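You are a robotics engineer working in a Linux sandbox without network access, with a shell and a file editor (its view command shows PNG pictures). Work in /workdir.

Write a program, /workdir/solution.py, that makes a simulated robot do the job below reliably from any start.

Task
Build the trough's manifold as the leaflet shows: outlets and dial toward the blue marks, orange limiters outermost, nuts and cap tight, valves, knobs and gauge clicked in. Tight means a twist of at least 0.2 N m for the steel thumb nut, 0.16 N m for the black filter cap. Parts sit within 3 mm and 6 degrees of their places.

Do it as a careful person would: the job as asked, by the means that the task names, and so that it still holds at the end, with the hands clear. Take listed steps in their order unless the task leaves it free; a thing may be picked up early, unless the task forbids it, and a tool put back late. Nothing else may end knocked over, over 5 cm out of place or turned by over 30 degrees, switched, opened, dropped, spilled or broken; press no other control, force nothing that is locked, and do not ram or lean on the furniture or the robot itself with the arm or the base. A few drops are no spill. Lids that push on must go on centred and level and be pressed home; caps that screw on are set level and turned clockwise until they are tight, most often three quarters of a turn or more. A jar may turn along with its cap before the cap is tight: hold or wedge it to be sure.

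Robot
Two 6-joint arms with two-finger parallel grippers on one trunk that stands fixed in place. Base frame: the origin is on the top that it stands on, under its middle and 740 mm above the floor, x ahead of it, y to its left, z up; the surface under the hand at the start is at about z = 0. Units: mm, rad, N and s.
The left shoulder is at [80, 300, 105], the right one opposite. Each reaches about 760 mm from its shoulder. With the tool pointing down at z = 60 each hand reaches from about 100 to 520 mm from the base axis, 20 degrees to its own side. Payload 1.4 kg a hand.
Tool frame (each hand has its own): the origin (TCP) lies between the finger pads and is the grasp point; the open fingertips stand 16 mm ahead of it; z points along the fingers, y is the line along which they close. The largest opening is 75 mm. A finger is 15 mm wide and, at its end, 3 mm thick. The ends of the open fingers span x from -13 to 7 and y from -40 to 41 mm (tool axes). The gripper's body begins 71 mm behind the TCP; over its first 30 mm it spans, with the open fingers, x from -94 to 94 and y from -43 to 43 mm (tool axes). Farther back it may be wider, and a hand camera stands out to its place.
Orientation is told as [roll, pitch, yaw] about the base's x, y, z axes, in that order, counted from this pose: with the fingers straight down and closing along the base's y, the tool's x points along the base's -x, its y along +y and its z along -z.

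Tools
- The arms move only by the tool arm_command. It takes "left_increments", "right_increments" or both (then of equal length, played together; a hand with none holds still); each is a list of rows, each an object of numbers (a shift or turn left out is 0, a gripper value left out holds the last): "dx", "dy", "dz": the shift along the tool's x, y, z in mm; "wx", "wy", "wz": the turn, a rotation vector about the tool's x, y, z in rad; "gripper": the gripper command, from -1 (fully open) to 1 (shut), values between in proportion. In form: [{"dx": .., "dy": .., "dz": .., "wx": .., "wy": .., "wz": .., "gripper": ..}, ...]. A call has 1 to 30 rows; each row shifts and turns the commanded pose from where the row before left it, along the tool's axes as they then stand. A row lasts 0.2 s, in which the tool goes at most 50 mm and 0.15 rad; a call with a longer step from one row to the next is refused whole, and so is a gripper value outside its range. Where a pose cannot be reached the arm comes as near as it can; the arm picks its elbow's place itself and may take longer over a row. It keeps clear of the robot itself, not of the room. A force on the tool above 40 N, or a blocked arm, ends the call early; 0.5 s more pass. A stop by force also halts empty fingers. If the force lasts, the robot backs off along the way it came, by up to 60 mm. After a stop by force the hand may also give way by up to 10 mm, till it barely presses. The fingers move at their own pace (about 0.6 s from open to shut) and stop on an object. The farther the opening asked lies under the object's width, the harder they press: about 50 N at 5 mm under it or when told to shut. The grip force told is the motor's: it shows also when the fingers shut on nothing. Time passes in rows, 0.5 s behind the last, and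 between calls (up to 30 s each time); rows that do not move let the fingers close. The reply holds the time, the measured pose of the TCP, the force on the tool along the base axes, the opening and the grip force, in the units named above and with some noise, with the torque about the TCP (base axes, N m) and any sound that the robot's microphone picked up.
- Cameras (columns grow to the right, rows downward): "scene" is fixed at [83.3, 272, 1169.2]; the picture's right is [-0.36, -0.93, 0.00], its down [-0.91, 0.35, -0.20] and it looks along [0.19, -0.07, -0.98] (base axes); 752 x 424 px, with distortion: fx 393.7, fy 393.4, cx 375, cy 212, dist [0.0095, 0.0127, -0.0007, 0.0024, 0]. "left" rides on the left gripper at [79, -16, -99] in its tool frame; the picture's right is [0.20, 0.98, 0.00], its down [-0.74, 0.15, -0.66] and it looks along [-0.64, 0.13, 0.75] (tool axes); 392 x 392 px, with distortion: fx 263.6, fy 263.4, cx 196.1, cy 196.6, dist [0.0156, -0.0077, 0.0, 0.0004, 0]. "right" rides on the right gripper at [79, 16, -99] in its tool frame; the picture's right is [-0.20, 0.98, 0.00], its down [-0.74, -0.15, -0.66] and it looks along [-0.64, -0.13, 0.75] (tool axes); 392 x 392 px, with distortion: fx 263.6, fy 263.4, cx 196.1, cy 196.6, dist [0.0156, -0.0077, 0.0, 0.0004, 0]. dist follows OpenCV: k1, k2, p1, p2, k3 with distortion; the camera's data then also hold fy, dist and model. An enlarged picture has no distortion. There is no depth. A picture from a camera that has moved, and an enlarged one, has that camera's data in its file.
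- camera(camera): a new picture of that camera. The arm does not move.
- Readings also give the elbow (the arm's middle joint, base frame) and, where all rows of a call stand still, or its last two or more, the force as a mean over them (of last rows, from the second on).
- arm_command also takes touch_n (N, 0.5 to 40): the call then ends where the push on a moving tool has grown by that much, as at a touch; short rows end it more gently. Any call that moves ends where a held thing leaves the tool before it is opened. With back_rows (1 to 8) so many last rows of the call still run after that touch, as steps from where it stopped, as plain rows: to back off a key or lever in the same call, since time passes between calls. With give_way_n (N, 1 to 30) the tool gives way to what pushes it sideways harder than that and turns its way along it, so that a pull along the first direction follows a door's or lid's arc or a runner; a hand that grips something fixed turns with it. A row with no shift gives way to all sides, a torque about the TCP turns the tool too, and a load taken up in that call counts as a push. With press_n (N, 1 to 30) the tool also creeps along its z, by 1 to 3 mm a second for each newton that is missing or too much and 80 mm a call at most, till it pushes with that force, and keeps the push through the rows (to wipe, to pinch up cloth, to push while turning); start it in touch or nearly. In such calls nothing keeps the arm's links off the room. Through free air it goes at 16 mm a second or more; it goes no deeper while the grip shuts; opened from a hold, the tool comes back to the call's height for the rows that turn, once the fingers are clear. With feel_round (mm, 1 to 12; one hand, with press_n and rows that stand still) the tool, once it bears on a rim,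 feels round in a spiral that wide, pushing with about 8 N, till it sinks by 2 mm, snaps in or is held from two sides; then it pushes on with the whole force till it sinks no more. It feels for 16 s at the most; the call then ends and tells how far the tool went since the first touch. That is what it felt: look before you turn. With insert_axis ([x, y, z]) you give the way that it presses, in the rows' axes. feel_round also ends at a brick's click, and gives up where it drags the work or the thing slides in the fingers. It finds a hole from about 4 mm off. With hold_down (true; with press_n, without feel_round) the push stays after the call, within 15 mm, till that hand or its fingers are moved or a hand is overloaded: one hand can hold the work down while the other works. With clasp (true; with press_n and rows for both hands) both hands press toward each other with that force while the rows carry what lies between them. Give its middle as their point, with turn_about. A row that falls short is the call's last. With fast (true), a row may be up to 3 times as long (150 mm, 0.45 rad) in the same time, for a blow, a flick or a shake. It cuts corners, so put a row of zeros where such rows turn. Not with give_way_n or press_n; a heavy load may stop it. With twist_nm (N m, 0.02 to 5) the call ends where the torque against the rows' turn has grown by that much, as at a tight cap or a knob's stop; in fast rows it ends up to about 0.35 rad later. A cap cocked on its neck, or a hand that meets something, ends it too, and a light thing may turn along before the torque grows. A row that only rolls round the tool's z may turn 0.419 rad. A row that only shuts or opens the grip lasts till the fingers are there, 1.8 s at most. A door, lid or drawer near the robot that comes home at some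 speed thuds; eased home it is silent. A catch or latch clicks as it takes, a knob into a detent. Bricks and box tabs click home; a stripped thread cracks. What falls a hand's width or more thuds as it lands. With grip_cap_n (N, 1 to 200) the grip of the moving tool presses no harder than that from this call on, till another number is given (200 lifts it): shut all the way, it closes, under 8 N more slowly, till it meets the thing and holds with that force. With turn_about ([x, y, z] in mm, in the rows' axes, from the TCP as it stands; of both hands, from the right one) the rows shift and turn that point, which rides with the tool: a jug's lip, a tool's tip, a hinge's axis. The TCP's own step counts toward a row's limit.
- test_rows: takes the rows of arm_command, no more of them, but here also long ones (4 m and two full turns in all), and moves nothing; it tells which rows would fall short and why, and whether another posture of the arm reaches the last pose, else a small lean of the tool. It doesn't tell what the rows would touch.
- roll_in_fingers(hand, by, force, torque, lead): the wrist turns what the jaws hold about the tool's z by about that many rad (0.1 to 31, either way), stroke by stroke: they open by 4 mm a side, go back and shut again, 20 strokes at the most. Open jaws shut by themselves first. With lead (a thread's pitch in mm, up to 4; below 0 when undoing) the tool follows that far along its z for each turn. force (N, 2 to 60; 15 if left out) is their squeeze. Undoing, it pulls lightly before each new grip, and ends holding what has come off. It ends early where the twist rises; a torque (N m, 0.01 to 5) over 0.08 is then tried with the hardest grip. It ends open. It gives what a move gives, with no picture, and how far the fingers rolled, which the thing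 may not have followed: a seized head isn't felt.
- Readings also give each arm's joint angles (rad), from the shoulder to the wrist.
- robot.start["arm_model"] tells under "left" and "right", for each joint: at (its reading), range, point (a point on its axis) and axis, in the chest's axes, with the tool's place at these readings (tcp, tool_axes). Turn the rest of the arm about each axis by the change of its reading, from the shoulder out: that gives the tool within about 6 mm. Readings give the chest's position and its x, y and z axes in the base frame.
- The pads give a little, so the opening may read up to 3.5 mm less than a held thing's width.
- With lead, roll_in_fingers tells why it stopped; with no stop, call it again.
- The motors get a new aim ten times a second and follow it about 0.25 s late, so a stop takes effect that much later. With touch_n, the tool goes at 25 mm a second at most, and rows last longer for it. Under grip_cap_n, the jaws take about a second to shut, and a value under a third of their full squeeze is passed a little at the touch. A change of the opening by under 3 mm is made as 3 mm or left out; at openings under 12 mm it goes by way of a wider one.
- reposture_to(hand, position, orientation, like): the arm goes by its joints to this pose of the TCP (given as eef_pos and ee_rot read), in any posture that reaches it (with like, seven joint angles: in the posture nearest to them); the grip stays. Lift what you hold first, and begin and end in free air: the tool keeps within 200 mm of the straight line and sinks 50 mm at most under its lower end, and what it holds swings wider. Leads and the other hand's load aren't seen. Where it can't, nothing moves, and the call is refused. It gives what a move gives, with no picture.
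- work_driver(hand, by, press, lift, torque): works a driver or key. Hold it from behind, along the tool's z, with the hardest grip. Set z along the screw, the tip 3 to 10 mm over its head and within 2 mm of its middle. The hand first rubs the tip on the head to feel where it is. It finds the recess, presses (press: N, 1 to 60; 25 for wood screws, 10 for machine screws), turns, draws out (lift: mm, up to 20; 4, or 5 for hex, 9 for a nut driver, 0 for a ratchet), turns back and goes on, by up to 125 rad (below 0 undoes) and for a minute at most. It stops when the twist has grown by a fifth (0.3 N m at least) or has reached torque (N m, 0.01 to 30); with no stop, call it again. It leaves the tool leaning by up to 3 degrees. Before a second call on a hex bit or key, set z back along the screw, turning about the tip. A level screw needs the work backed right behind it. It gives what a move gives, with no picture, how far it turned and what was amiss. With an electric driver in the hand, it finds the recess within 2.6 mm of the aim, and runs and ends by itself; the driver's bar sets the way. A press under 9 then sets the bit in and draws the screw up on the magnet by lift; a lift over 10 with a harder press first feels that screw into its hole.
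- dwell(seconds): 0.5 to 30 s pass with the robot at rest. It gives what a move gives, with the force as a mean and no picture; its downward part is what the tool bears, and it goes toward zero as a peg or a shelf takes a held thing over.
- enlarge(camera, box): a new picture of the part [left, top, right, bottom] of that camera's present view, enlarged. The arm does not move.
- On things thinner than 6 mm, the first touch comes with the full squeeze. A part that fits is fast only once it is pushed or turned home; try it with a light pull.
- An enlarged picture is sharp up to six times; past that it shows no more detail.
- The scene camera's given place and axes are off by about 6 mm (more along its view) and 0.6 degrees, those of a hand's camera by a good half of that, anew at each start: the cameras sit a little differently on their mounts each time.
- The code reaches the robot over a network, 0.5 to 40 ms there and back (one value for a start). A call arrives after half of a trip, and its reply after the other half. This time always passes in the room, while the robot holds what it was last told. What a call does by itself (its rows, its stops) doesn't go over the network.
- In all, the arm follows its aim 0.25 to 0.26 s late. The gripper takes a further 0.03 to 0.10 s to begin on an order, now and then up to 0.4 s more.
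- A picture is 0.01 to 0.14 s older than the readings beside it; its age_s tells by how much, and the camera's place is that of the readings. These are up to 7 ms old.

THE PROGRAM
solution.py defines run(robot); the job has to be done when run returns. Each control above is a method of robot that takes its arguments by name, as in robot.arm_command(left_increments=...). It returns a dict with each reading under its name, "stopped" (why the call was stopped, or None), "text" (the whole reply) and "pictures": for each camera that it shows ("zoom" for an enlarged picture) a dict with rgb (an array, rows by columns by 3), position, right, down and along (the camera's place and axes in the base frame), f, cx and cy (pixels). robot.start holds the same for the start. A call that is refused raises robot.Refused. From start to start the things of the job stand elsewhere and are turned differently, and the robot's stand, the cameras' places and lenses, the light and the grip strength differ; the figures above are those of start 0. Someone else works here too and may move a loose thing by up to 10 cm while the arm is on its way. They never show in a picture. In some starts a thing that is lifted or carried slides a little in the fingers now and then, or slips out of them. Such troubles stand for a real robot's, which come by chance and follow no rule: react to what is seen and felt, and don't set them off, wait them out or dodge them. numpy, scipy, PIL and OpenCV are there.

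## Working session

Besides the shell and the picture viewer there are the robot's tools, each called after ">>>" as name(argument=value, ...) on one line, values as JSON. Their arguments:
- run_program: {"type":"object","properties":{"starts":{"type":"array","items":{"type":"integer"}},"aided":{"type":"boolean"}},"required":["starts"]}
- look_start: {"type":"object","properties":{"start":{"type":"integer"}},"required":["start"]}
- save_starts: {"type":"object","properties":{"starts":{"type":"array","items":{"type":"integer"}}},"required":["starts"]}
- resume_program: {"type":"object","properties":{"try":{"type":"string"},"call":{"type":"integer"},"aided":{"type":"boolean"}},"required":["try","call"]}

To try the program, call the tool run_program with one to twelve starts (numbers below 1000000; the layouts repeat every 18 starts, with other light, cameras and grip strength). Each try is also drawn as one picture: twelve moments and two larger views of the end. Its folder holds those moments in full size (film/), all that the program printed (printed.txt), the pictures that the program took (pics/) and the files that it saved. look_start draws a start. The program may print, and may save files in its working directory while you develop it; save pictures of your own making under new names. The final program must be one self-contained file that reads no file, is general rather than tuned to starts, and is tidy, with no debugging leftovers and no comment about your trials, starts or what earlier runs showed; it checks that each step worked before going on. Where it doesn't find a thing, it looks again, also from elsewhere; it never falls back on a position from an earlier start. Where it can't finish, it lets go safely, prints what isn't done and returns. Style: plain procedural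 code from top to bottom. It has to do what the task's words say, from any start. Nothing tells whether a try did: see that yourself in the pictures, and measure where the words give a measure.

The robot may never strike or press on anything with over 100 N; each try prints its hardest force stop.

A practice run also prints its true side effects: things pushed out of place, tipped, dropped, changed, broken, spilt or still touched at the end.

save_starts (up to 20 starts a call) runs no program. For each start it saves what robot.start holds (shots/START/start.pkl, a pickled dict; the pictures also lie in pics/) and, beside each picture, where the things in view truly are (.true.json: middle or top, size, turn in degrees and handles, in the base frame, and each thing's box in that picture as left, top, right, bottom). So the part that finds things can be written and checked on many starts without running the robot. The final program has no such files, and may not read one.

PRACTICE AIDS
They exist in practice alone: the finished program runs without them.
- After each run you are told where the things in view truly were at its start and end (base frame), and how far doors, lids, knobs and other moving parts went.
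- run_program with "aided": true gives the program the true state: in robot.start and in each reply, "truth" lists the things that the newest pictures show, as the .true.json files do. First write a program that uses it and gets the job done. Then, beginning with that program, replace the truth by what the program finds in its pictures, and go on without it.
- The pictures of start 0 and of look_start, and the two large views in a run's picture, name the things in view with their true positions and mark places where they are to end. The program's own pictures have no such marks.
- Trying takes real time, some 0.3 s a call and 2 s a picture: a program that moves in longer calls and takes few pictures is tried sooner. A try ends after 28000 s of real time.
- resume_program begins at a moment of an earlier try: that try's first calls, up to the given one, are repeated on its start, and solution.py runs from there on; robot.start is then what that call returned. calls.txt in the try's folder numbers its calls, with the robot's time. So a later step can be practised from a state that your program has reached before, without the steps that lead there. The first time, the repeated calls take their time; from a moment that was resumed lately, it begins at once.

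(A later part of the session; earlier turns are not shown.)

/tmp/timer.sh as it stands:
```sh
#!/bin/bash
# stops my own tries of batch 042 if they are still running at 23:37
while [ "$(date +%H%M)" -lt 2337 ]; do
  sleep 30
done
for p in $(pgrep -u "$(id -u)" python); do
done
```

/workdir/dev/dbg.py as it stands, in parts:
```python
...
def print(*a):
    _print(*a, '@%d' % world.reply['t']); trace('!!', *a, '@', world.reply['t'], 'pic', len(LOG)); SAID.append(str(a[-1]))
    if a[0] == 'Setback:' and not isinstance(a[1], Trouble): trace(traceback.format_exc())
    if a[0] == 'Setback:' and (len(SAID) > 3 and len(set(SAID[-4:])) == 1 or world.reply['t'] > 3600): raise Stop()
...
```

>>> run_program(starts=[309,318,311,320,321,317,313,307,315,322])

```text
start 309: the program ran to its end; ended at 2130 s after 1530 calls; force stops 0; side effects: none; picture: runs/042_start309/film.png
truly, at the start (base frame, mm): brass manifold pipe middle [468.0, 257.0, 27.0], turned -97.0 degrees; mesh filter middle [219.0, 635.0, 20.0], turned 105.0 degrees; orange flow limiter middle [353.0, -140.0, 9.0], turned 156.0 degrees; green flow limiter middle [493.0, -180.0, 9.0], turned -140.0 degrees; green flow limiter middle [284.0, -105.0, 9.0], turned 148.0 degrees; orange flow limiter middle [485.0, -253.0, 9.0], turned -80.0 degrees; steel thumb nut middle [517.0, 503.0, 11.0], turned 159.0 degrees; steel thumb nut middle [300.0, 492.0, 11.0], turned -4.0 degrees; black filter cap middle [383.0, 555.0, 14.0], turned -98.0 degrees; blue valve knob middle [314.0, -50.0, 8.0], turned 78.0 degrees; white valve head middle [492.0, -98.0, 12.0], turned -136.0 degrees; blue valve knob middle [588.0, -177.0, 8.0], turned -139.0 degrees; white valve head middle [584.0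, -69.0, 12.0], turned -8.0 degrees; blue valve knob middle [434.0, -277.0, 8.0], turned -106.0 degrees; white valve head middle [423.0, -13.0, 12.0], turned -106.0 degrees; blue valve knob middle [325.0, -209.0, 8.0], turned -20.0 degrees
truly, at the end (base frame, mm): brass manifold pipe middle [332.0, 211.0, 39.0], turned -90.0 degrees; steel thumb nut middle [334.0, 36.0, 33.0], turned -114.0 degrees; steel thumb nut middle [332.0, 386.0, 33.0], turned 85.0 degrees; black filter cap middle [333.0, 329.0, 70.0], turned -99.0 degrees; white valve head middle [335.0, 89.0, 76.0], turned 154.0 degrees; blue valve knob middle [334.0, 227.0, 92.0], turned 160.0 degrees; blue valve knob middle [335.0, 89.0, 93.0], turned -99.0 degrees; blue valve knob middle [334.0, 135.0, 92.0], turned 104.0 degrees; blue valve knob middle [334.0, 181.0, 92.0], turned -111.0 degrees; pressure gauge middle [333.0, 277.0, 88.0], turned -91.0 degrees; air nozzle middle [255.0, -460.0, 21.0], turned -90.0 degrees; white dryer cover middle [415.0, -415.0, 56.0], turned -90.0 degrees; red fuse carrier middle [265.0, -575.0, 16.0], turned -90.0 degrees; manifold board middle [326.0, 211.0, 18.0], turned -90.0 degrees; teal button cap middle [385.0, -585.0, 10.0], turned -90.0 degrees; brown heater middle [505.0, -575.0, 39.0], turned -90.0 degrees
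Setback: the knob is not where it had been
The manifold is built.

start 318: the program ran to its end; ended at 2108 s after 1559 calls; force stops 0; side effects: none; picture: runs/042_start318/film.png
truly, at the start (base frame, mm): brass manifold pipe middle [406.0, 218.0, 27.0], turned -89.0 degrees; mesh filter middle [416.0, 444.0, 20.0], turned 3.0 degrees; green flow limiter middle [185.0, -154.0, 9.0], turned -67.0 degrees; green flow limiter middle [477.0, -74.0, 9.0], turned 3.0 degrees; orange flow limiter middle [431.0, -14.0, 9.0], turned 160.0 degrees; steel thumb nut middle [46.0, 496.0, 11.0], turned 70.0 degrees; black filter cap middle [541.0, 508.0, 14.0], turned 25.0 degrees; white valve head middle [-4.0, -137.0, 12.0], turned -42.0 degrees; white valve head middle [172.0, 109.0, 12.0], turned 104.0 degrees; blue valve knob middle [182.0, -32.0, 8.0], turned -39.0 degrees; white valve head middle [459.0, -231.0, 12.0], turned 51.0 degrees; blue valve knob middle [275.0, -173.0, 8.0], turned 93.0 degrees; white valve head middle [425.0, -69.0, 12.0], turned -23.0 degrees; blue valve knob middle [533.0, -116.0, 8.0], turned -44.0 degrees; pressure gauge middle [293.0, 483.0, 11.0], turned -89.0 degrees; white dryer cover middle [365.0, -415.0, 56.0], turned -90.0 degrees
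truly, at the end (base frame, mm): brass manifold pipe middle [283.0, 211.0, 39.0], turned -90.0 degrees; orange flow limiter middle [284.0, 89.0, 47.0], turned -138.0 degrees; green flow limiter middle [284.0, 181.0, 47.0], turned -38.0 degrees; green flow limiter middle [284.0, 135.0, 47.0], turned 60.0 degrees; orange flow limiter middle [284.0, 227.0, 47.0], turned 90.0 degrees; steel thumb nut middle [286.0, 385.0, 33.0], turned 97.0 degrees; steel thumb nut middle [285.0, 35.0, 33.0], turned 145.0 degrees; black filter cap middle [285.0, 329.0, 70.0], turned 24.0 degrees; white valve head middle [284.0, 135.0, 76.0], turned -165.0 degrees; white valve head middle [284.0, 181.0, 76.0], turned -165.0 degrees; blue valve knob middle [284.0, 227.0, 92.0], turned 3.0 degrees; white valve head middle [284.0, 89.0, 76.0], turned -137.0 degrees; blue valve knob middle [284.0, 181.0, 92.0], turned -16.0 degrees; white valve head middle [284.0, 227.0, 76.0], turned -150.0 degrees; blue valve knob middle [284.0, 135.0, 92.0], turned -5.0 degrees; pressure gauge middle [285.0, 277.0, 88.0], turned -90.0 degrees
Setback: the limiter is not where it had been
The manifold is built.

start 311: the program ran to its end; ended at 2198 s after 1625 calls; force stops 0; side effects: none; picture: runs/042_start311/film.png
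truly, at the start (base frame, mm): brass manifold pipe middle [460.0, 314.0, 27.0], turned 83.0 degrees; mesh filter middle [480.0, 620.0, 20.0], turned 171.0 degrees; orange flow limiter middle [598.0, -35.0, 9.0], turned -139.0 degrees; green flow limiter middle [108.0, -60.0, 9.0], turned -30.0 degrees; green flow limiter middle [593.0, -97.0, 9.0], turned -48.0 degrees; orange flow limiter middle [474.0, -198.0, 9.0], turned -108.0 degrees; steel thumb nut middle [232.0, 472.0, 11.0], turned 146.0 degrees; steel thumb nut middle [344.0, 729.0, 11.0], turned 62.0 degrees; black filter cap middle [309.0, 584.0, 14.0], turned -6.0 degrees; white valve head middle [148.0, 117.0, 12.0], turned -66.0 degrees; blue valve knob middle [266.0, -139.0, 8.0], turned 139.0 degrees; white valve head middle [230.0, -29.0, 12.0], turned 180.0 degrees; blue valve knob middle [75.0, 119.0, 8.0], turned -161.0 degrees; white valve head middle [379.0, -171.0, 15.0], turned -168.0 degrees; blue valve knob middle [468.0, 42.0, 8.0], turned 26.0 degrees; white valve head middle [481.0, -70.0, 12.0], turned -115.0 degrees
truly, at the end (base frame, mm): brass manifold pipe middle [332.0, 260.0, 39.0], turned -90.0 degrees; steel thumb nut middle [333.0, 85.0, 33.0], turned 170.0 degrees; steel thumb nut middle [334.0, 435.0, 33.0], turned 76.0 degrees; black filter cap middle [334.0, 378.0, 70.0], turned -7.0 degrees; white valve head middle [333.0, 138.0, 76.0], turned 154.0 degrees; blue valve knob middle [333.0, 184.0, 92.0], turned 169.0 degrees; blue valve knob middle [333.0, 138.0, 92.0], turned -31.0 degrees; blue valve knob middle [333.0, 230.0, 92.0], turned 26.0 degrees; blue valve knob middle [333.0, 276.0, 92.0], turned -177.0 degrees; pressure gauge middle [333.0, 326.0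, 88.0], turned -90.0 degrees; air nozzle middle [255.0, -410.0, 21.0], turned -90.0 degrees; red fuse carrier middle [265.0, -525.0, 16.0], turned -90.0 degrees; white dryer cover middle [415.0, -365.0, 56.0], turned -90.0 degrees; manifold board middle [326.0, 260.0, 18.0], turned -90.0 degrees; teal button cap middle [385.0, -535.0, 10.0], turned -90.0 degrees; brown heater middle [505.0, -525.0, 39.0], turned -90.0 degrees
The manifold is built.

start 320: the program ran to its end; ended at 2325 s after 1757 calls; force stops 0; side effects: none; picture: runs/042_start320/film.png
truly, at the start (base frame, mm): brass manifold pipe middle [472.0, 404.0, 27.0], turned -84.0 degrees; orange flow limiter middle [210.0, 263.0, 9.0], turned -68.0 degrees; green flow limiter middle [202.0, -9.0, 9.0], turned -94.0 degrees; green flow limiter middle [641.0, 81.0, 9.0], turned -156.0 degrees; orange flow limiter middle [455.0, 143.0, 9.0], turned 22.0 degrees; steel thumb nut middle [316.0, 749.0, 11.0], turned 68.0 degrees; steel thumb nut middle [99.0, 593.0, 11.0], turned 148.0 degrees; black filter cap middle [221.0, 708.0, 14.0], turned 64.0 degrees; white valve head middle [167.0, 85.0, 12.0], turned -115.0 degrees; blue valve knob middle [322.0, 111.0, 8.0], turned 1.0 degrees; white valve head middle [396.0, -110.0, 12.0], turned 125.0 degrees; blue valve knob middle [327.0, -48.0, 8.0], turned -139.0 degrees; white valve head middle [96.0, -62.0, 12.0], turned 175.0 degrees; white valve head middle [545.0, -88.0, 12.0], turned 68.0 degrees; blue valve knob middle [149.0, 14.0, 8.0], turned -88.0 degrees; pressure gauge middle [277.0, 833.0, 11.0], turned 54.0 degrees
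truly, at the end (base frame, mm): brass manifold pipe middle [332.0, 358.0, 39.0], turned -90.0 degrees; black filter cap middle [333.0, 476.0, 70.0], turned 63.0 degrees; white valve head middle [334.0, 328.0, 76.0], turned -137.0 degrees; blue valve knob middle [334.0, 374.0, 92.0], turned 42.0 degrees; white valve head middle [334.0, 282.0, 76.0], turned -103.0 degrees; blue valve knob middle [334.0, 282.0, 93.0], turned -70.0 degrees; white valve head middle [334.0, 374.0, 76.0], turned -122.0 degrees; blue valve knob middle [334.0, 236.0, 92.0], turned -129.0 degrees; white valve head middle [334.0, 236.0, 76.0], turned -117.0 degrees; blue valve knob middle [334.0, 328.0, 92.0], turned 103.0 degrees; pressure gauge middle [334.0, 424.0, 88.0], turned -90.0 degrees; red fuse carrier middle [265.0, -425.0, 16.0], turned -90.0 degrees; air nozzle middle [255.0, -310.0, 21.0], turned -90.0 degrees; manifold board middle [327.0, 358.0, 18.0], turned -90.0 degrees; white dryer cover middle [415.0, -265.0, 56.0], turned -90.0 degrees; dryer wall plate middle [357.0, -610.0, 41.0], turned -90.0 degrees
The manifold is built.

start 321: the program ran to its end; ended at 2001 s after 1488 calls; force stops 0; side effects: none; picture: runs/042_start321/film.png
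truly, at the start (base frame, mm): brass manifold pipe middle [462.0, 319.0, 27.0], turned -83.0 degrees; mesh filter middle [573.0, 640.0, 20.0], turned 85.0 degrees; orange flow limiter middle [242.0, 128.0, 9.0], turned -106.0 degrees; green flow limiter middle [300.0, 23.0, 9.0], turned -102.0 degrees; green flow limiter middle [206.0, -185.0, 9.0], turned -23.0 degrees; orange flow limiter middle [555.0, -57.0, 9.0], turned 160.0 degrees; steel thumb nut middle [301.0, 656.0, 11.0], turned -8.0 degrees; steel thumb nut middle [77.0, 488.0, 11.0], turned -104.0 degrees; black filter cap middle [272.0, 563.0, 14.0], turned 130.0 degrees; white valve head middle [371.0, -196.0, 12.0], turned -83.0 degrees; blue valve knob middle [172.0, 249.0, 8.0], turned 104.0 degrees; white valve head middle [196.0, -80.0, 12.0], turned -54.0 degrees; blue valve knob middle [125.0, 78.0, 8.0], turned -156.0 degrees; white valve head middle [343.0, -51.0, 12.0], turned -167.0 degrees; blue valve knob middle [573.0, -5.0, 8.0], turned -26.0 degrees; white valve head middle [317.0, -169.0, 12.0], turned -35.0 degrees
truly, at the end (base frame, mm): brass manifold pipe middle [332.0, 260.0, 39.0], turned -90.0 degrees; orange flow limiter middle [333.0, 276.0, 47.0], turned -35.0 degrees; green flow limiter middle [333.0, 230.0, 47.0], turned 178.0 degrees; steel thumb nut middle [333.0, 434.0, 33.0], turned 125.0 degrees; steel thumb nut middle [335.0, 84.0, 33.0], turned 168.0 degrees; black filter cap middle [333.0, 378.0, 70.0], turned 130.0 degrees; blue valve knob middle [334.0, 230.0, 92.0], turned 154.0 degrees; blue valve knob middle [333.0, 276.0, 92.0], turned -45.0 degrees; white valve head middle [334.0, 184.0, 76.0], turned 180.0 degrees; blue valve knob middle [334.0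, 184.0, 92.0], turned 74.0 degrees; blue valve knob middle [334.0, 138.0, 92.0], turned 90.0 degrees; pressure gauge middle [333.0, 326.0, 88.0], turned -90.0 degrees; air nozzle middle [255.0, -410.0, 21.0], turned -90.0 degrees; red fuse carrier middle [265.0, -525.0, 16.0], turned -90.0 degrees; white dryer cover middle [415.0, -365.0, 56.0], turned -90.0 degrees; manifold board middle [327.0, 259.0, 18.0], turned -90.0 degrees
The manifold is built.

start 317: the program ran to its end; ended at 2015 s after 1429 calls; force stops 0; side effects: none; picture: runs/042_start317/film.png
truly, at the start (base frame, mm): brass manifold pipe middle [453.0, -134.0, 27.0], turned -97.0 degrees; mesh filter middle [72.0, 30.0, 20.0], turned -13.0 degrees; green flow limiter middle [551.0, -407.0, 9.0], turned -79.0 degrees; green flow limiter middle [202.0, -395.0, 9.0], turned 7.0 degrees; orange flow limiter middle [200.0, -430.0, 9.0], turned 60.0 degrees; steel thumb nut middle [540.0, 88.0, 11.0], turned -58.0 degrees; steel thumb nut middle [312.0, 171.0, 11.0], turned 76.0 degrees; black filter cap middle [376.0, 244.0, 14.0], turned 130.0 degrees; white valve head middle [268.0, -383.0, 12.0], turned -150.0 degrees; blue valve knob middle [494.0, -369.0, 8.0], turned -163.0 degrees; white valve head middle [265.0, -450.0, 12.0], turned 80.0 degrees; blue valve knob middle [238.0, -568.0, 8.0], turned -52.0 degrees; blue valve knob middle [324.0, -602.0, 8.0], turned 180.0 degrees; white valve head middle [544.0, -466.0, 12.0], turned -42.0 degrees; blue valve knob middle [526.0, -537.0, 8.0], turned 112.0 degrees; pressure gauge middle [478.0, 240.0, 11.0], turned 5.0 degrees
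truly, at the end (base frame, mm): brass manifold pipe middle [332.0, -140.0, 39.0], turned -90.0 degrees; steel thumb nut middle [334.0, -315.0, 33.0], turned -112.0 degrees; black filter cap middle [334.0, -22.0, 70.0], turned -171.0 degrees; white valve head middle [333.0, -216.0, 76.0], turned -131.0 degrees; blue valve knob middle [333.0, -124.0, 92.0], turned -153.0 degrees; white valve head middle [333.0, -124.0, 76.0], turned 160.0 degrees; blue valve knob middle [333.0, -216.0, 93.0], turned 19.0 degrees; white valve head middle [333.0, -262.0, 76.0], turned -88.0 degrees; blue valve knob middle [333.0, -170.0, 92.0], turned -110.0 degrees; white valve head middle [333.0, -170.0, 76.0], turned -100.0 degrees; blue valve knob middle [333.0, -262.0, 92.0], turned -18.0 degrees; pressure gauge middle [333.0, -74.0, 88.0], turned -90.0 degrees; manifold board middle [327.0, -140.0, 18.0], turned -90.0 degrees
The manifold is built.

start 313: the program ran to its end; ended at 2221 s after 1562 calls; force stops 0; side effects: none; picture: runs/042_start313/film.png
truly, at the start (base frame, mm): brass manifold pipe middle [435.0, 29.0, 27.0], turned -88.0 degrees; mesh filter middle [543.0, 263.0, 20.0], turned 164.0 degrees; orange flow limiter middle [59.0, -168.0, 9.0], turned -17.0 degrees; green flow limiter middle [290.0, -355.0, 9.0], turned -67.0 degrees; green flow limiter middle [121.0, -70.0, 9.0], turned -21.0 degrees; orange flow limiter middle [239.0, -233.0, 9.0], turned -78.0 degrees; steel thumb nut middle [423.0, 389.0, 11.0], turned -159.0 degrees; steel thumb nut middle [364.0, 124.0, 11.0], turned 18.0 degrees; blue valve knob middle [583.0, -253.0, 8.0], turned -168.0 degrees; white valve head middle [424.0, -199.0, 12.0], turned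 -14.0 degrees; blue valve knob middle [427.0, -380.0, 8.0], turned 130.0 degrees; white valve head middle [476.0, -269.0, 12.0], turned 71.0 degrees; white valve head middle [131.0, -197.0, 12.0], turned -39.0 degrees; blue valve knob middle [183.0, -7.0, 8.0], turned 17.0 degrees; pressure gauge middle [37.0, 106.0, 11.0], turned -87.0 degrees; manifold board middle [277.0, 10.0, 18.0], turned -90.0 degrees
truly, at the end (base frame, mm): brass manifold pipe middle [284.0, 7.0, 39.0], turned -89.0 degrees; steel thumb nut middle [288.0, -167.0, 33.0], turned 169.0 degrees; steel thumb nut middle [283.0, 183.0, 33.0], turned 57.0 degrees; black filter cap middle [284.0, 125.0, 70.0], turned 142.0 degrees; blue valve knob middle [288.0, -115.0, 92.0], turned -138.0 degrees; white valve head middle [286.0, 23.0, 76.0], turned 156.0 degrees; blue valve knob middle [286.0, -23.0, 92.0], turned 71.0 degrees; blue valve knob middle [287.0, -69.0, 92.0], turned 41.0 degrees; blue valve knob middle [286.0, 23.0, 92.0], turned -111.0 degrees; pressure gauge middle [285.0, 73.0, 88.0], turned -90.0 degrees; white dryer cover middle [365.0, -615.0, 56.0], turned -90.0 degrees; air nozzle middle [205.0, -660.0, 21.0], turned -90.0 degrees
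The manifold is built.

start 307: the program ran to its end; ended at 2022 s after 1527 calls; force stops 0; side effects: none; picture: runs/042_start307/film.png
truly, at the start (base frame, mm): brass manifold pipe middle [416.0, 334.0, 27.0], turned -98.0 degrees; mesh filter middle [229.0, 724.0, 20.0], turned 162.0 degrees; orange flow limiter middle [391.0, 99.0, 9.0], turned 97.0 degrees; green flow limiter middle [121.0, 200.0, 9.0], turned -112.0 degrees; orange flow limiter middle [-12.0, 149.0, 9.0], turned -118.0 degrees; steel thumb nut middle [158.0, 770.0, 11.0], turned 65.0 degrees; steel thumb nut middle [118.0, 581.0, 11.0], turned -137.0 degrees; black filter cap middle [536.0, 608.0, 14.0], turned -173.0 degrees; white valve head middle [329.0, 50.0, 15.0], turned -159.0 degrees; blue valve knob middle [505.0, -59.0, 8.0], turned 70.0 degrees; white valve head middle [164.0, 46.0, 12.0], turned -180.0 degrees; blue valve knob middle [56.0, -161.0, 8.0], turned -39.0 degrees; white valve head middle [96.0, 119.0, 12.0], turned -36.0 degrees; blue valve knob middle [491.0, 64.0, 8.0], turned 76.0 degrees; white valve head middle [303.0, -168.0, 12.0], turned 15.0 degrees; blue valve knob middle [456.0, -147.0, 8.0], turned 8.0 degrees
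truly, at the end (base frame, mm): brass manifold pipe middle [281.0, 311.0, 39.0], turned -90.0 degrees; steel thumb nut middle [284.0, 485.0, 33.0], turned 110.0 degrees; steel thumb nut middle [282.0, 135.0, 33.0], turned 151.0 degrees; black filter cap middle [283.0, 429.0, 70.0], turned 157.0 degrees; blue valve knob middle [283.0, 281.0, 92.0], turned 170.0 degrees; blue valve knob middle [282.0, 189.0, 92.0], turned -41.0 degrees; blue valve knob middle [283.0, 327.0, 92.0], turned -113.0 degrees; blue valve knob middle [282.0, 235.0, 92.0], turned 80.0 degrees; pressure gauge middle [283.0, 377.0, 88.0], turned -90.0 degrees; air nozzle middle [205.0, -360.0, 21.0], turned -90.0 degrees; red fuse carrier middle [215.0, -475.0, 16.0], turned -90.0 degrees; manifold board middle [275.0, 310.0, 18.0], turned -90.0 degrees; white dryer cover middle [365.0, -315.0, 56.0], turned -90.0 degrees; teal button cap middle [335.0, -485.0, 10.0], turned -90.0 degrees; brown heater middle [455.0, -475.0, 39.0], turned -90.0 degrees; dryer wall plate middle [307.0, -660.0, 41.0], turned -90.0 degrees
The manifold is built.

start 315: the program ran to its end; ended at 2041 s after 1508 calls; force stops 0; side effects: none; picture: runs/042_start315/film.png
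truly, at the start (base frame, mm): brass manifold pipe middle [474.0, 138.0, 27.0], turned -88.0 degrees; mesh filter middle [142.0, 452.0, 20.0], turned -6.0 degrees; orange flow limiter middle [221.0, 85.0, 9.0], turned 68.0 degrees; green flow limiter middle [91.0, -182.0, 9.0], turned -36.0 degrees; green flow limiter middle [268.0, -274.0, 9.0], turned 75.0 degrees; orange flow limiter middle [379.0, -70.0, 9.0], turned 130.0 degrees; steel thumb nut middle [441.0, 505.0, 12.0], turned -6.0 degrees; steel thumb nut middle [396.0, 446.0, 11.0], turned 161.0 degrees; black filter cap middle [370.0, 541.0, 14.0], turned 116.0 degrees; white valve head middle [197.0, -186.0, 12.0], turned 20.0 degrees; blue valve knob middle [545.0, -135.0, 8.0], turned 84.0 degrees; white valve head middle [607.0, -85.0, 12.0], turned 148.0 degrees; blue valve knob middle [159.0, 66.0, 8.0], turned 20.0 degrees; white valve head middle [354.0, -178.0, 12.0], turned 9.0 degrees; blue valve knob middle [552.0, -265.0, 8.0], turned 139.0 degrees; white valve head middle [268.0, -339.0, 12.0], turned -69.0 degrees
truly, at the end (base frame, mm): brass manifold pipe middle [334.0, 160.0, 39.0], turned -90.0 degrees; steel thumb nut middle [335.0, 335.0, 33.0], turned 72.0 degrees; steel thumb nut middle [335.0, -15.0, 33.0], turned 172.0 degrees; black filter cap middle [335.0, 278.0, 70.0], turned 116.0 degrees; white valve head middle [335.0, 84.0, 76.0], turned 165.0 degrees; blue valve knob middle [335.0, 84.0, 92.0], turned 133.0 degrees; blue valve knob middle [335.0, 130.0, 92.0], turned 160.0 degrees; blue valve knob middle [336.0, 38.0, 92.0], turned -170.0 degrees; blue valve knob middle [335.0, 176.0, 92.0], turned 156.0 degrees; pressure gauge middle [335.0, 226.0, 88.0],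 turned -90.0 degrees; air nozzle middle [255.0, -510.0, 21.0], turned -90.0 degrees; white dryer cover middle [415.0, -465.0, 56.0], turned -90.0 degrees; red fuse carrier middle [265.0, -625.0, 16.0], turned -90.0 degrees; manifold board middle [327.0, 160.0, 18.0], turned -90.0 degrees; teal button cap middle [385.0, -635.0, 10.0], turned -90.0 degrees
The manifold is built.

start 322: the program ran to its end; ended at 2171 s after 1533 calls; force stops 0; side effects: none; picture: runs/042_start322/film.png
truly, at the start (base frame, mm): brass manifold pipe middle [485.0, -52.0, 27.0], turned -89.0 degrees; mesh filter middle [340.0, 416.0, 20.0], turned -63.0 degrees; orange flow limiter middle [97.0, -453.0, 9.0], turned 173.0 degrees; green flow limiter middle [182.0, -513.0, 9.0], turned -154.0 degrees; green flow limiter middle [281.0, -543.0, 9.0], turned -78.0 degrees; orange flow limiter middle [238.0, -364.0, 9.0], turned -43.0 degrees; steel thumb nut middle [250.0, 229.0, 11.0], turned 155.0 degrees; steel thumb nut middle [189.0, 145.0, 11.0], turned 130.0 degrees; black filter cap middle [525.0, 279.0, 14.0], turned -132.0 degrees; white valve head middle [261.0, -428.0, 12.0], turned 154.0 degrees; blue valve knob middle [295.0, -342.0, 8.0], turned -57.0 degrees; white valve head middle [154.0, -310.0, 12.0], turned 71.0 degrees; blue valve knob middle [518.0, -300.0, 8.0], turned -18.0 degrees; white valve head middle [536.0, -398.0, 12.0], turned 111.0 degrees; white valve head middle [332.0, -466.0, 12.0], turned -79.0 degrees; blue valve knob middle [629.0, -479.0, 8.0], turned -136.0 degrees
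truly, at the end (base frame, mm): brass manifold pipe middle [330.0, -41.0, 39.0], turned -89.0 degrees; steel thumb nut middle [335.0, -215.0, 33.0], turned -153.0 degrees; steel thumb nut middle [328.0, 135.0, 33.0], turned 140.0 degrees; black filter cap middle [330.0, 77.0, 70.0], turned 149.0 degrees; white valve head middle [332.0, -25.0, 76.0], turned -177.0 degrees; blue valve knob middle [332.0, -71.0, 92.0], turned -117.0 degrees; white valve head middle [334.0, -163.0, 76.0], turned -86.0 degrees; blue valve knob middle [332.0, -25.0, 92.0], turned 13.0 degrees; white valve head middle [333.0, -117.0, 76.0], turned 178.0 degrees; blue valve knob middle [333.0, -117.0, 92.0], turned 162.0 degrees; white valve head middle [332.0, -71.0, 76.0], turned -58.0 degrees; blue valve knob middle [334.0, -163.0, 92.0], turned -66.0 degrees; pressure gauge middle [331.0, 25.0, 88.0], turned -90.0 degrees; air nozzle middle [255.0, -710.0, 21.0], turned -90.0 degrees; white dryer cover middle [415.0, -665.0, 56.0], turned -90.0 degrees
The manifold is built.
```

```bash
cd /workdir; pkill -f /tmp/timer.sh; grep -c stopped /tmp/timer.log; tail -1 /tmp/timer.log; sort -k2 -n /tmp/timer.log | tail -1; cmp solution.py runs/042_start309/solution.py && echo same; python dev/lint2.py solution.py; grep -nE 'open\(|pickle|truth|imwrite' solution.py; cat runs/042_*/printed.txt | sort | uniq -c; sed -n 1,25p solution.py
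```

```text
0
22:37:38 478 MB; oom 1
21:43:36 2875 MB; oom 1
same
unused globals ['run']
fields never read {None}
      1 Setback: the knob is not where it had been
      1 Setback: the limiter is not where it had been
     10 The manifold is built.
"""Builds the trough's manifold with two arms and their hand cameras.

The hand cameras first survey the bench, which finds the board and the parts and shows the arms' errors.
Each part is then looked at, taken, set on its site, fastened and checked, in the leaflet's order.
A step that goes wrong is begun anew from a safe state.

Units are mm, rad and N. A pose is a place p and a matrix R whose columns are its axes.
"""
from types import SimpleNamespace as Record

import cv2
import numpy as np
from scipy.optimize import least_squares
from scipy.spatial.transform import Rotation

X, Y, Z = np.eye(3)
DOWN = np.diag([-1.0, 1.0, -1.0])
world = Record()


class Trouble(Exception):
    """A step did not work."""


# ---------------------------------------------------------------- geometry
```

View /workdir/runs/042_start309/film.png

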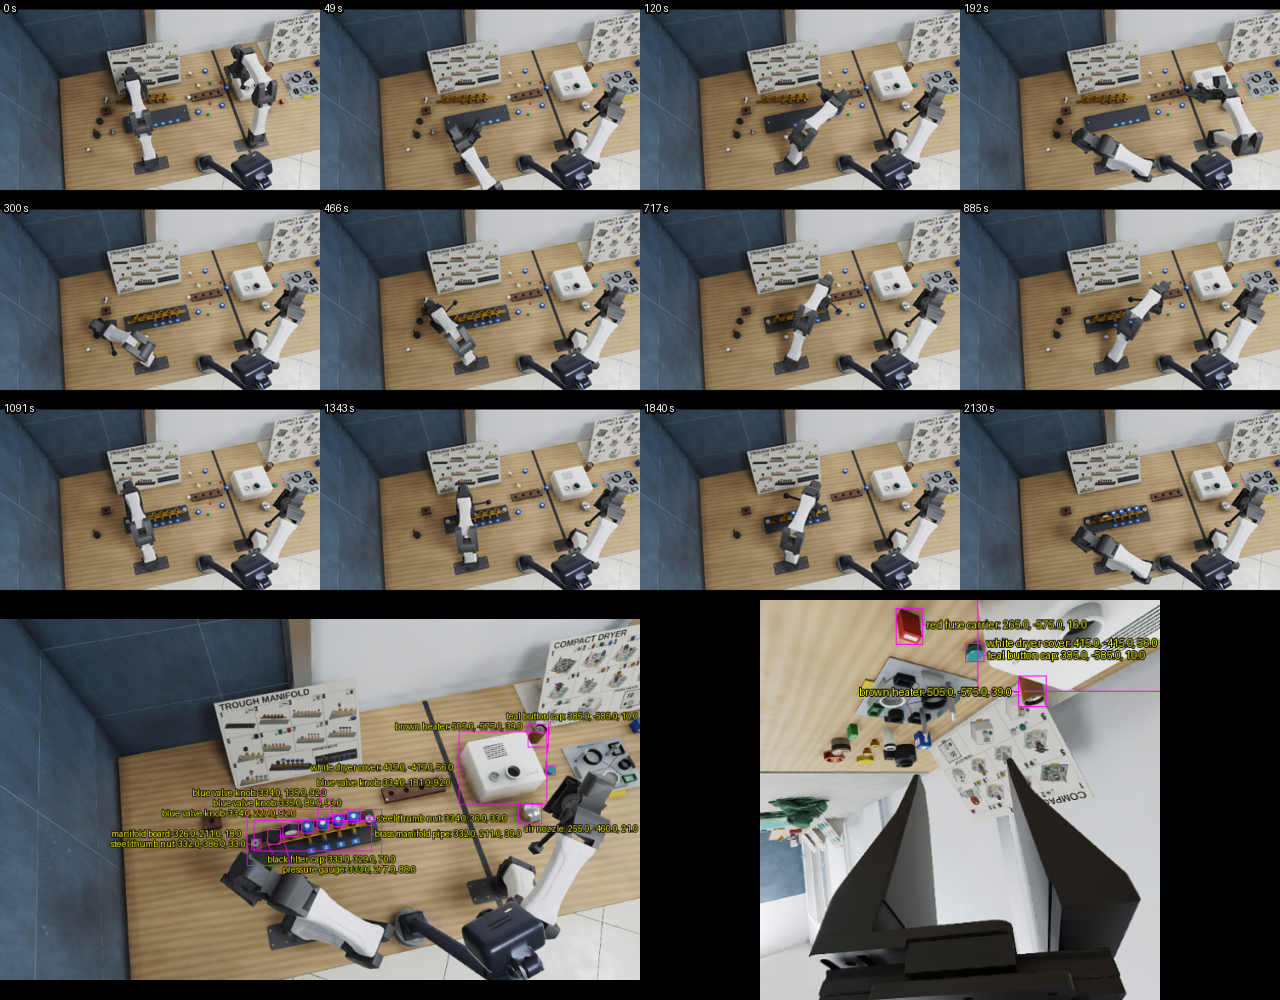

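View /workdir/runs/042_start320/film.png

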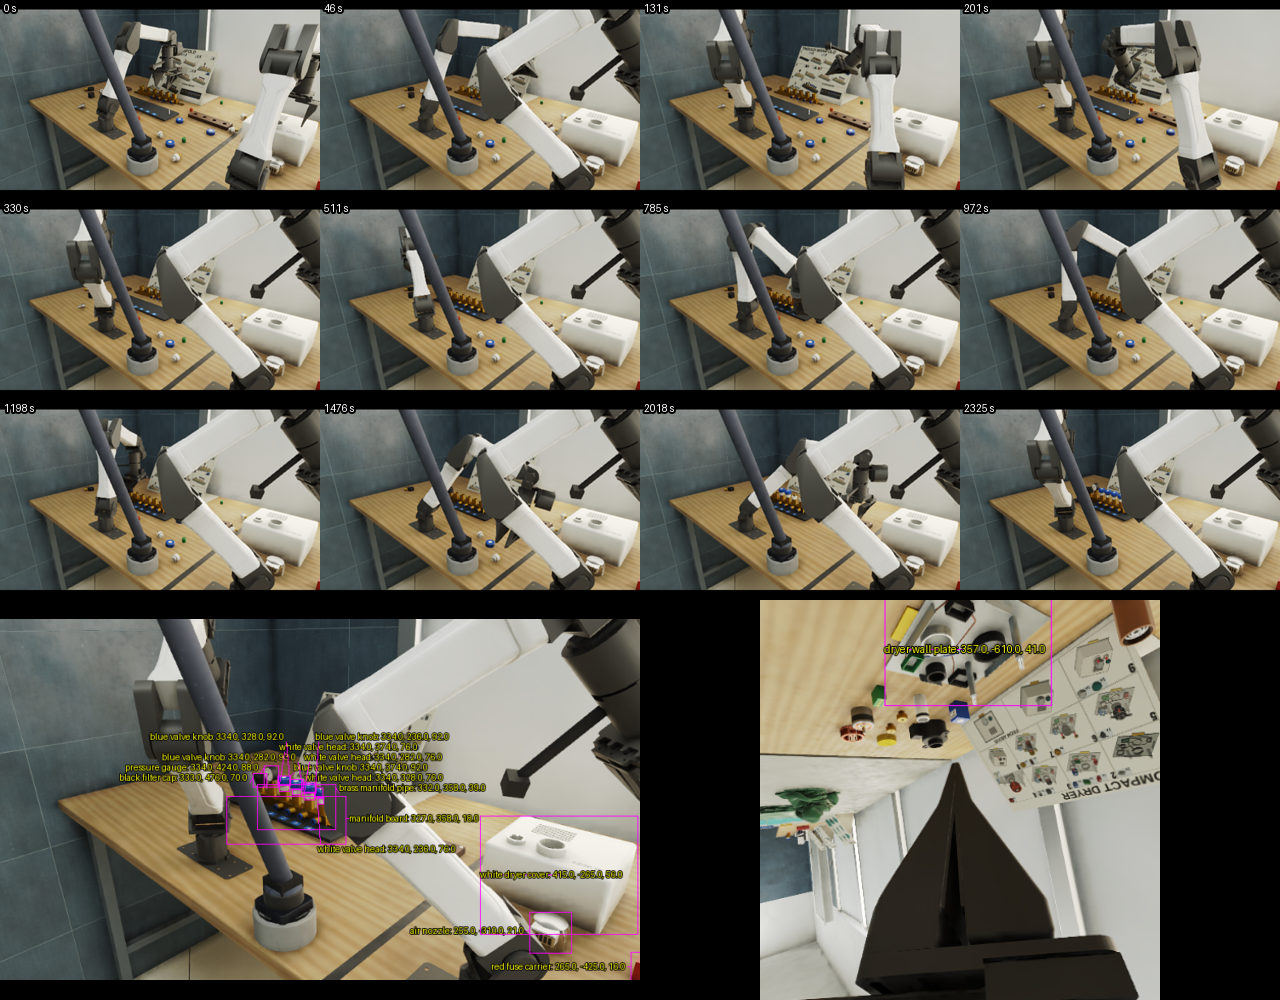

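```bash
cd /workdir; grep -h 'pressed' runs/039_*/printed.txt runs/040_*/printed.txt runs/037_*/printed.txt | awk '{print $2,$3}' | sort | uniq -c; grep -H 'pressed.*False' runs/03[6-9]_*/printed.txt runs/040_*/printed.txt | head -20; ls runs/042_start309 runs/042_start309/film | head -40; head -c 600 runs/042_start309/calls.txt; grep -l 'truly' -r runs --include=*.txt --include=*.json 2>/dev/null | head
```

```text
runs/042_start309:
calls.txt
film
film.png
pics
printed.txt
solution.py

runs/042_start309/film:
00_0s.png
01_49s.png
02_120s.png
03_192s.png
04_300s.png
05_466s.png
06_717s.png
07_885s.png
08_1091s.png
09_1343s.png
10_1840s.png
11_2130s.png
1 1.3 s arm_command
2 3.2 s arm_command
3 3.3 s camera
4 5.2 s arm_command
5 5.3 s camera
6 7.2 s arm_command
7 7.3 s camera
8 9.3 s arm_command
9 10.4 s arm_command
10 12.5 s arm_command
11 12.5 s camera
12 14.5 s arm_command
13 14.5 s camera
14 16.5 s arm_command
15 16.5 s camera
16 18.5 s arm_command
17 20.9 s arm_command
18 23.9 s arm_command
19 24.9 s dwell
20 25.0 s camera
21 25.5 s enlarge
22 25.6 s enlarge
23 26.5 s enlarge
24 26.6 s enlarge
25 26.7 s enlarge
26 26.8 s enlarge
27 27.8 s enlarge
28 27.9 s enlarge
29 28.0 s enlarge
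30 28.9 s enlarge
31 31.6 s arm_command
32 32.6 s dwell
```

```bash
cd /workdir; python - <<'E'
# rebuild the press sequences from the call lists: pushes between the grip and the check picture
for s in (309,317,320,311,318):
    c=[l.split() for l in open(f'runs/042_start{s}/calls.txt') if l[0].isdigit()]
    out=[];run=[]
    for x in c:
        if x[3]=='arm_command': run.append(x)
        else:
            if x[3]=='dwell' and 11<=len(run)<=17 and float(x[1])>1200: out.append((int(float(x[1])),len(run)))
            run=[]
    print(s,out)
E
grep -n -B3 -A6 'pressed' runs/040_start204/printed.txt | sed -n 45,110p | cut -c1-150
```

```text
309 [(1356, 14), (1443, 14), (1566, 14), (1682, 14), (1742, 12), (1880, 12), (1957, 13), (2041, 16), (2120, 14)]
317 [(1375, 14), (1437, 14), (1502, 14), (1627, 12), (1652, 14), (1712, 12), (1777, 12), (1840, 16), (1906, 12), (2004, 14)]
320 [(1535, 14), (1597, 15), (1716, 14), (1858, 14), (1932, 13), (2012, 12), (2085, 16), (2157, 12), (2315, 14)]
311 [(1578, 14), (1652, 14), (1724, 15), (1852, 15), (1910, 12), (1982, 12), (2053, 12), (2113, 12), (2188, 14)]
318 [(1435, 14), (1507, 15), (1602, 14), (1751, 14), (1809, 12), (1877, 12), (1953, 12), (2023, 12), (2098, 14)]
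```

```bash
cd /workdir; ls runs/040_start204; grep -rl 'pressed' runs/040_start204 --include=* 2>/dev/null | head -5; f=$(ls runs/040_start204/*.txt); for t in runs/03[6-9]_*/trace.txt runs/040_*/trace.txt; do [ -f $t ] && echo $t $(grep 'pressed' $t | awk '{printf "%s%s/%s ", $2,substr($3,1,1),$4}'); done; cat dev/mk.sh; ls dev
```

```text
calls.txt
film
film.png
log.pkl
pics
printed.txt
solution.py
trace.txt
runs/040_start204/solution.py
runs/040_start204/trace.txt
runs/036_start36/trace.txt 25T/0.5 25T/0.5 25T/0.5 25T/0.8 14T/0.5 8T/0.5 34F/0.5 34F/0.4 20T/0.4
runs/036_start39/trace.txt
runs/036_start40/trace.txt 25T/0.5 25T/0.4 20T/0.5 25T/0.3 14T/0.3 14T/0.3 14T/0.4 14T/0.4 20T/0.2 34F/3.2 20T/0.5
runs/036_start41/trace.txt
runs/036_start44/trace.txt
runs/036_start46/trace.txt 25T/0.4 20T/0.5 25T/0.4 25T/0.4 14T/0.3 14T/0.4 14T/0.4 14T/0.2 14T/0.4
runs/036_start48/trace.txt 25T/0.5 25T/0.7 25T/0.9 25T/0.8 14T/0.4 14T/0.6 14T/0.7 14T/0.4 20T/0.3
runs/036_start49/trace.txt
runs/036_start50/trace.txt 25T/0.6 20T/0.6 25T/0.7
runs/036_start52/trace.txt 25T/0.4 25T/0.5 25T/0.4 20T/0.3 14T/0.5 14T/0.6 14T/0.3 14T/0.4 20T/0.8
runs/036_start53/trace.txt
runs/036_start74/trace.txt 25T/0.6 25T/0.3 25T/0.4 20T/0.4 14T/0.4 14T/0.4 14T/0.6 14T/0.5 20T/0.5
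runs/037_start21/trace.txt
runs/037_start26/trace.txt 25T/0.5 25T/0.7 25T/0.4 25T/0.6 14T/0.2 14T/0.5 14T/0.5 14T/0.2 20T/0.5
runs/037_start27/trace.txt 25T/0.2 25T/0.6 25T/0.4 25T/0.5 14T/0.3 14T/0.7 8T/0.9 14T/0.5
runs/037_start31/trace.txt 20T/0.5 20T/0.5 25T/0.5 25T/0.3 14T/0.4 14T/0.3 14T/0.4 8T/0.5 20T/0.3
runs/037_start33/trace.txt 20T/0.4 20T/0.4 25T/0.6 25T/0.5 14T/0.4 8T/0.5 14T/0.5 14T/0.6 20T/0.5
runs/037_start37/trace.txt
runs/037_start42/trace.txt 25T/0.5 25T/0.6 25T/0.7 25T/0.5 14T/0.8 14T/0.8 14T/0.7 14T/0.6 14T/0.4
runs/037_start47/trace.txt 20T/0.9 25T/0.7 25T/0.5 25T/0.5 14T/0.7 14T/0.8 14T/0.3 14T/0.4 20T/1.3
runs/037_start59/trace.txt 25T/0.4 25T/0.4 25T/0.6 25T/0.8 14T/0.6 14T/0.5 14T/0.3 14T/0.7 20T/0.3
runs/037_start61/trace.txt 25T/0.6 25T/0.7 25T/0.5 25T/0.5 14T/0.8 8T/0.4 14T/0.7 14T/0.5 20T/0.6
runs/037_start68/trace.txt 25T/0.6 25T/0.5 25T/0.5 25T/0.5 14T/0.4 14T/0.3 14T/0.7 14T/0.4 20T/0.5
runs/037_start71/trace.txt 25T/0.1 20T/0.5 20T/0.1 20T/0.3 14T/0.7 14T/0.6 14T/0.2 14T/0.3 14T/0.2
runs/038_start27/trace.txt 14T/0.3
runs/039_start108/trace.txt
runs/039_start109/trace.txt
runs/039_start110/trace.txt 20T/0.8 25T/0.5 25T/0.7 25T/0.5 14T/0.5 14T/0.3 14T/0.5 34F/0.7 14T/0.2
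runs/039_start111/trace.txt 20T/0.3 20T/0.3 25T/0.4 25T/0.5 14T/0.3 14T/0.5 14T/0.2 14T/0.6 20T/0.2
runs/039_start112/trace.txt
runs/039_start117/trace.txt 20T/0.7 20T/0.5 25T/0.6 25T/0.7 14T/0.5 14T/0.5 8T/0.6 14T/0.6 20T/0.4
runs/039_start118/trace.txt 20T/0.7 25T/0.4 25T/0.3 20T/0.3 14T/0.3 14T/0.7 14T/0.3 14T/0.5 20T/0.3
runs/039_start120/trace.txt 25T/0.7 25T/0.7 25T/0.5 25T/1.1 14T/0.5 14T/0.4 14T/0.7 34F/0.5 20T/0.3
runs/039_start122/trace.txt
runs/039_start123/trace.txt 25T/0.4 25T/0.3 25T/0.4 25T/0.4 14T/0.4 14T/0.6 14T/0.4 34F/0.6 20T/0.1
runs/039_start124/trace.txt 25T/0.4 25T/0.8 25T/0.4 25T/0.3 14T/0.4 14T/0.6 14T/0.4 14T/0.4 20T/0.6
runs/039_start125/trace.txt 25T/0.2 25T/0.3 25T/0.2 25T/0.2 8T/0.4 34F/0.1 14T/0.3 14T/0.5 20T/0.6
runs/040_start203/trace.txt
runs/040_start204/trace.txt 25T/0.9 25T/0.9 25T/0.7 25T/0.5 14T/0.5 14T/1.0 14T/1.0 14T/0.8 20T/0.6
runs/040_start205/trace.txt 25T/0.4 25T/0.6 25T/0.6 25T/0.7 14T/0.4 14T/0.9 14T/0.6 14T/0.2 20T/0.3
runs/040_start206/trace.txt 20T/0.5 25T/0.4 20T/0.5 25T/0.7 14T/0.4 14T/0.4 14T/0.4 14T/0.8 20T/0.3
runs/040_start207/trace.txt 25T/0.8 25T/0.5 25T/0.4 25T/0.7 14T/0.5 14T/0.7 8T/0.5 8T/0.4 14T/0.6
runs/040_start209/trace.txt 25T/0.7 25T/0.6 25T/0.5 25T/0.5 14T/0.8 14T/0.5 14T/0.5 14T/0.6 20T/0.8
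runs/040_start211/trace.txt
runs/040_start212/trace.txt
runs/040_start214/trace.txt 25T/0.7 25T/0.4 25T/0.4 25T/0.3 14T/0.3 14T/0.3 14T/0.3 14T/0.2 20T/0.6
runs/040_start216/trace.txt 25T/0.3 25T/0.4 25T/0.6 25T/0.5 14T/0.5 14T/0.6 14T/0.5 14T/0.6 20T/0.4
runs/040_start217/trace.txt 25T/0.3 25T/0.4 25T/0.6 25T/0.4 14T/0.2 14T/0.5 14T/0.4 8T/0.6 14T/0.3
runs/040_start220/trace.txt
#!/bin/bash
cd /workdir; cat src/p*.py dev/dbg.py "$@" > solution.py
base.py
cal1.py
cal2.py
cal3.py
cal4.py
cks.py
dbg.py
dry.py
e1.py
e2.py
e3.py
e4.py
e5.py
e6.py
e7.py
ed.py
h.py
hard.py
kin.py
lint.py
lint2.py
mc.py
mk.sh
mont.py
ortho.py
parfit.py
s0.py
selfdata.py
selffit.py
selffit2.py
shapefit.py
sv.py
tidy.py
tr.py
truth18.pkl
vis.py
why.py
x.py
```

```bash
cd /workdir; python - <<'E'
import glob
for d in sorted(glob.glob('runs/04[12]_*')):
    try: c=[l.split() for l in open(d+'/calls.txt') if l[0].isdigit()]
    except: continue
    out=[];run=[]
    for x in c:
        if x[3]=='arm_command': run.append(x)
        else:
            if x[3]=='dwell' and 11<=len(run)<=19 and float(x[1])>1200: out.append(f"{x[0]}:{len(run)}")
            run=[]
    print(d[5:],' '.join(out))
E
```

```text
041_start236 1154:14 1210:14 1269:16 1360:14 1412:12 1463:12 1515:13 1611:12 1665:13
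041_start237 861:11 1062:14 1156:14 1251:14 1347:15 1436:15 1486:12 1609:13 1668:12 1725:11
041_start238 1194:14 1247:14 1300:15 1389:14 1438:12 1494:12 1547:12 1601:12 1661:13
041_start242 1061:14 1113:16 1170:14 1224:16 1246:14 1300:12 1355:12 1395:12 1415:12 1467:12 1526:14
041_start244 1016:14 1066:14 1118:14 1217:14 1273:13 1328:12 1381:12 1433:12 1489:14
041_start246 
041_start247 1043:14 1102:14 1158:14 1258:14 1296:12 1315:12 1366:11 1465:12 1520:12 1576:13
041_start251 908:11 1209:16 1264:16 1355:15 1452:15 1505:14 1556:13 1610:12 1660:12 1717:13
042_start307 1005:14 1062:14 1119:14 1175:14 1225:12 1275:12 1375:12 1458:12 1517:14
042_start309 941:14 998:14 1086:14 1170:14 1219:12 1347:12 1400:13 1462:16 1521:14
042_start311 1143:14 1199:14 1254:15 1347:15 1397:12 1453:12 1507:12 1557:12 1616:14
042_start313 1023:14 1076:14 1133:14 1231:15 1291:14 1348:12 1398:12 1451:12 1553:14
042_start315 989:15 1047:15 1135:14 1233:14 1286:12 1335:12 1389:12 1443:12 1499:14
042_start317 946:14 997:14 1049:14 1128:12 1149:14 1201:12 1252:12 1305:16 1356:12 1418:14
042_start318 1065:14 1119:15 1178:14 1282:14 1332:12 1384:12 1441:12 1493:12 1550:14
042_start320 1175:14 1226:15 1315:14 1415:14 1471:13 1526:12 1583:16 1636:12 1748:14
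042_start321 1040:14 1094:14 1157:15 1212:14 1262:12 1312:12 1365:12 1419:12 1479:14
042_start322 964:15 1021:16 1126:15 1219:14 1271:12 1321:12 1374:12 1426:12 1524:14
```

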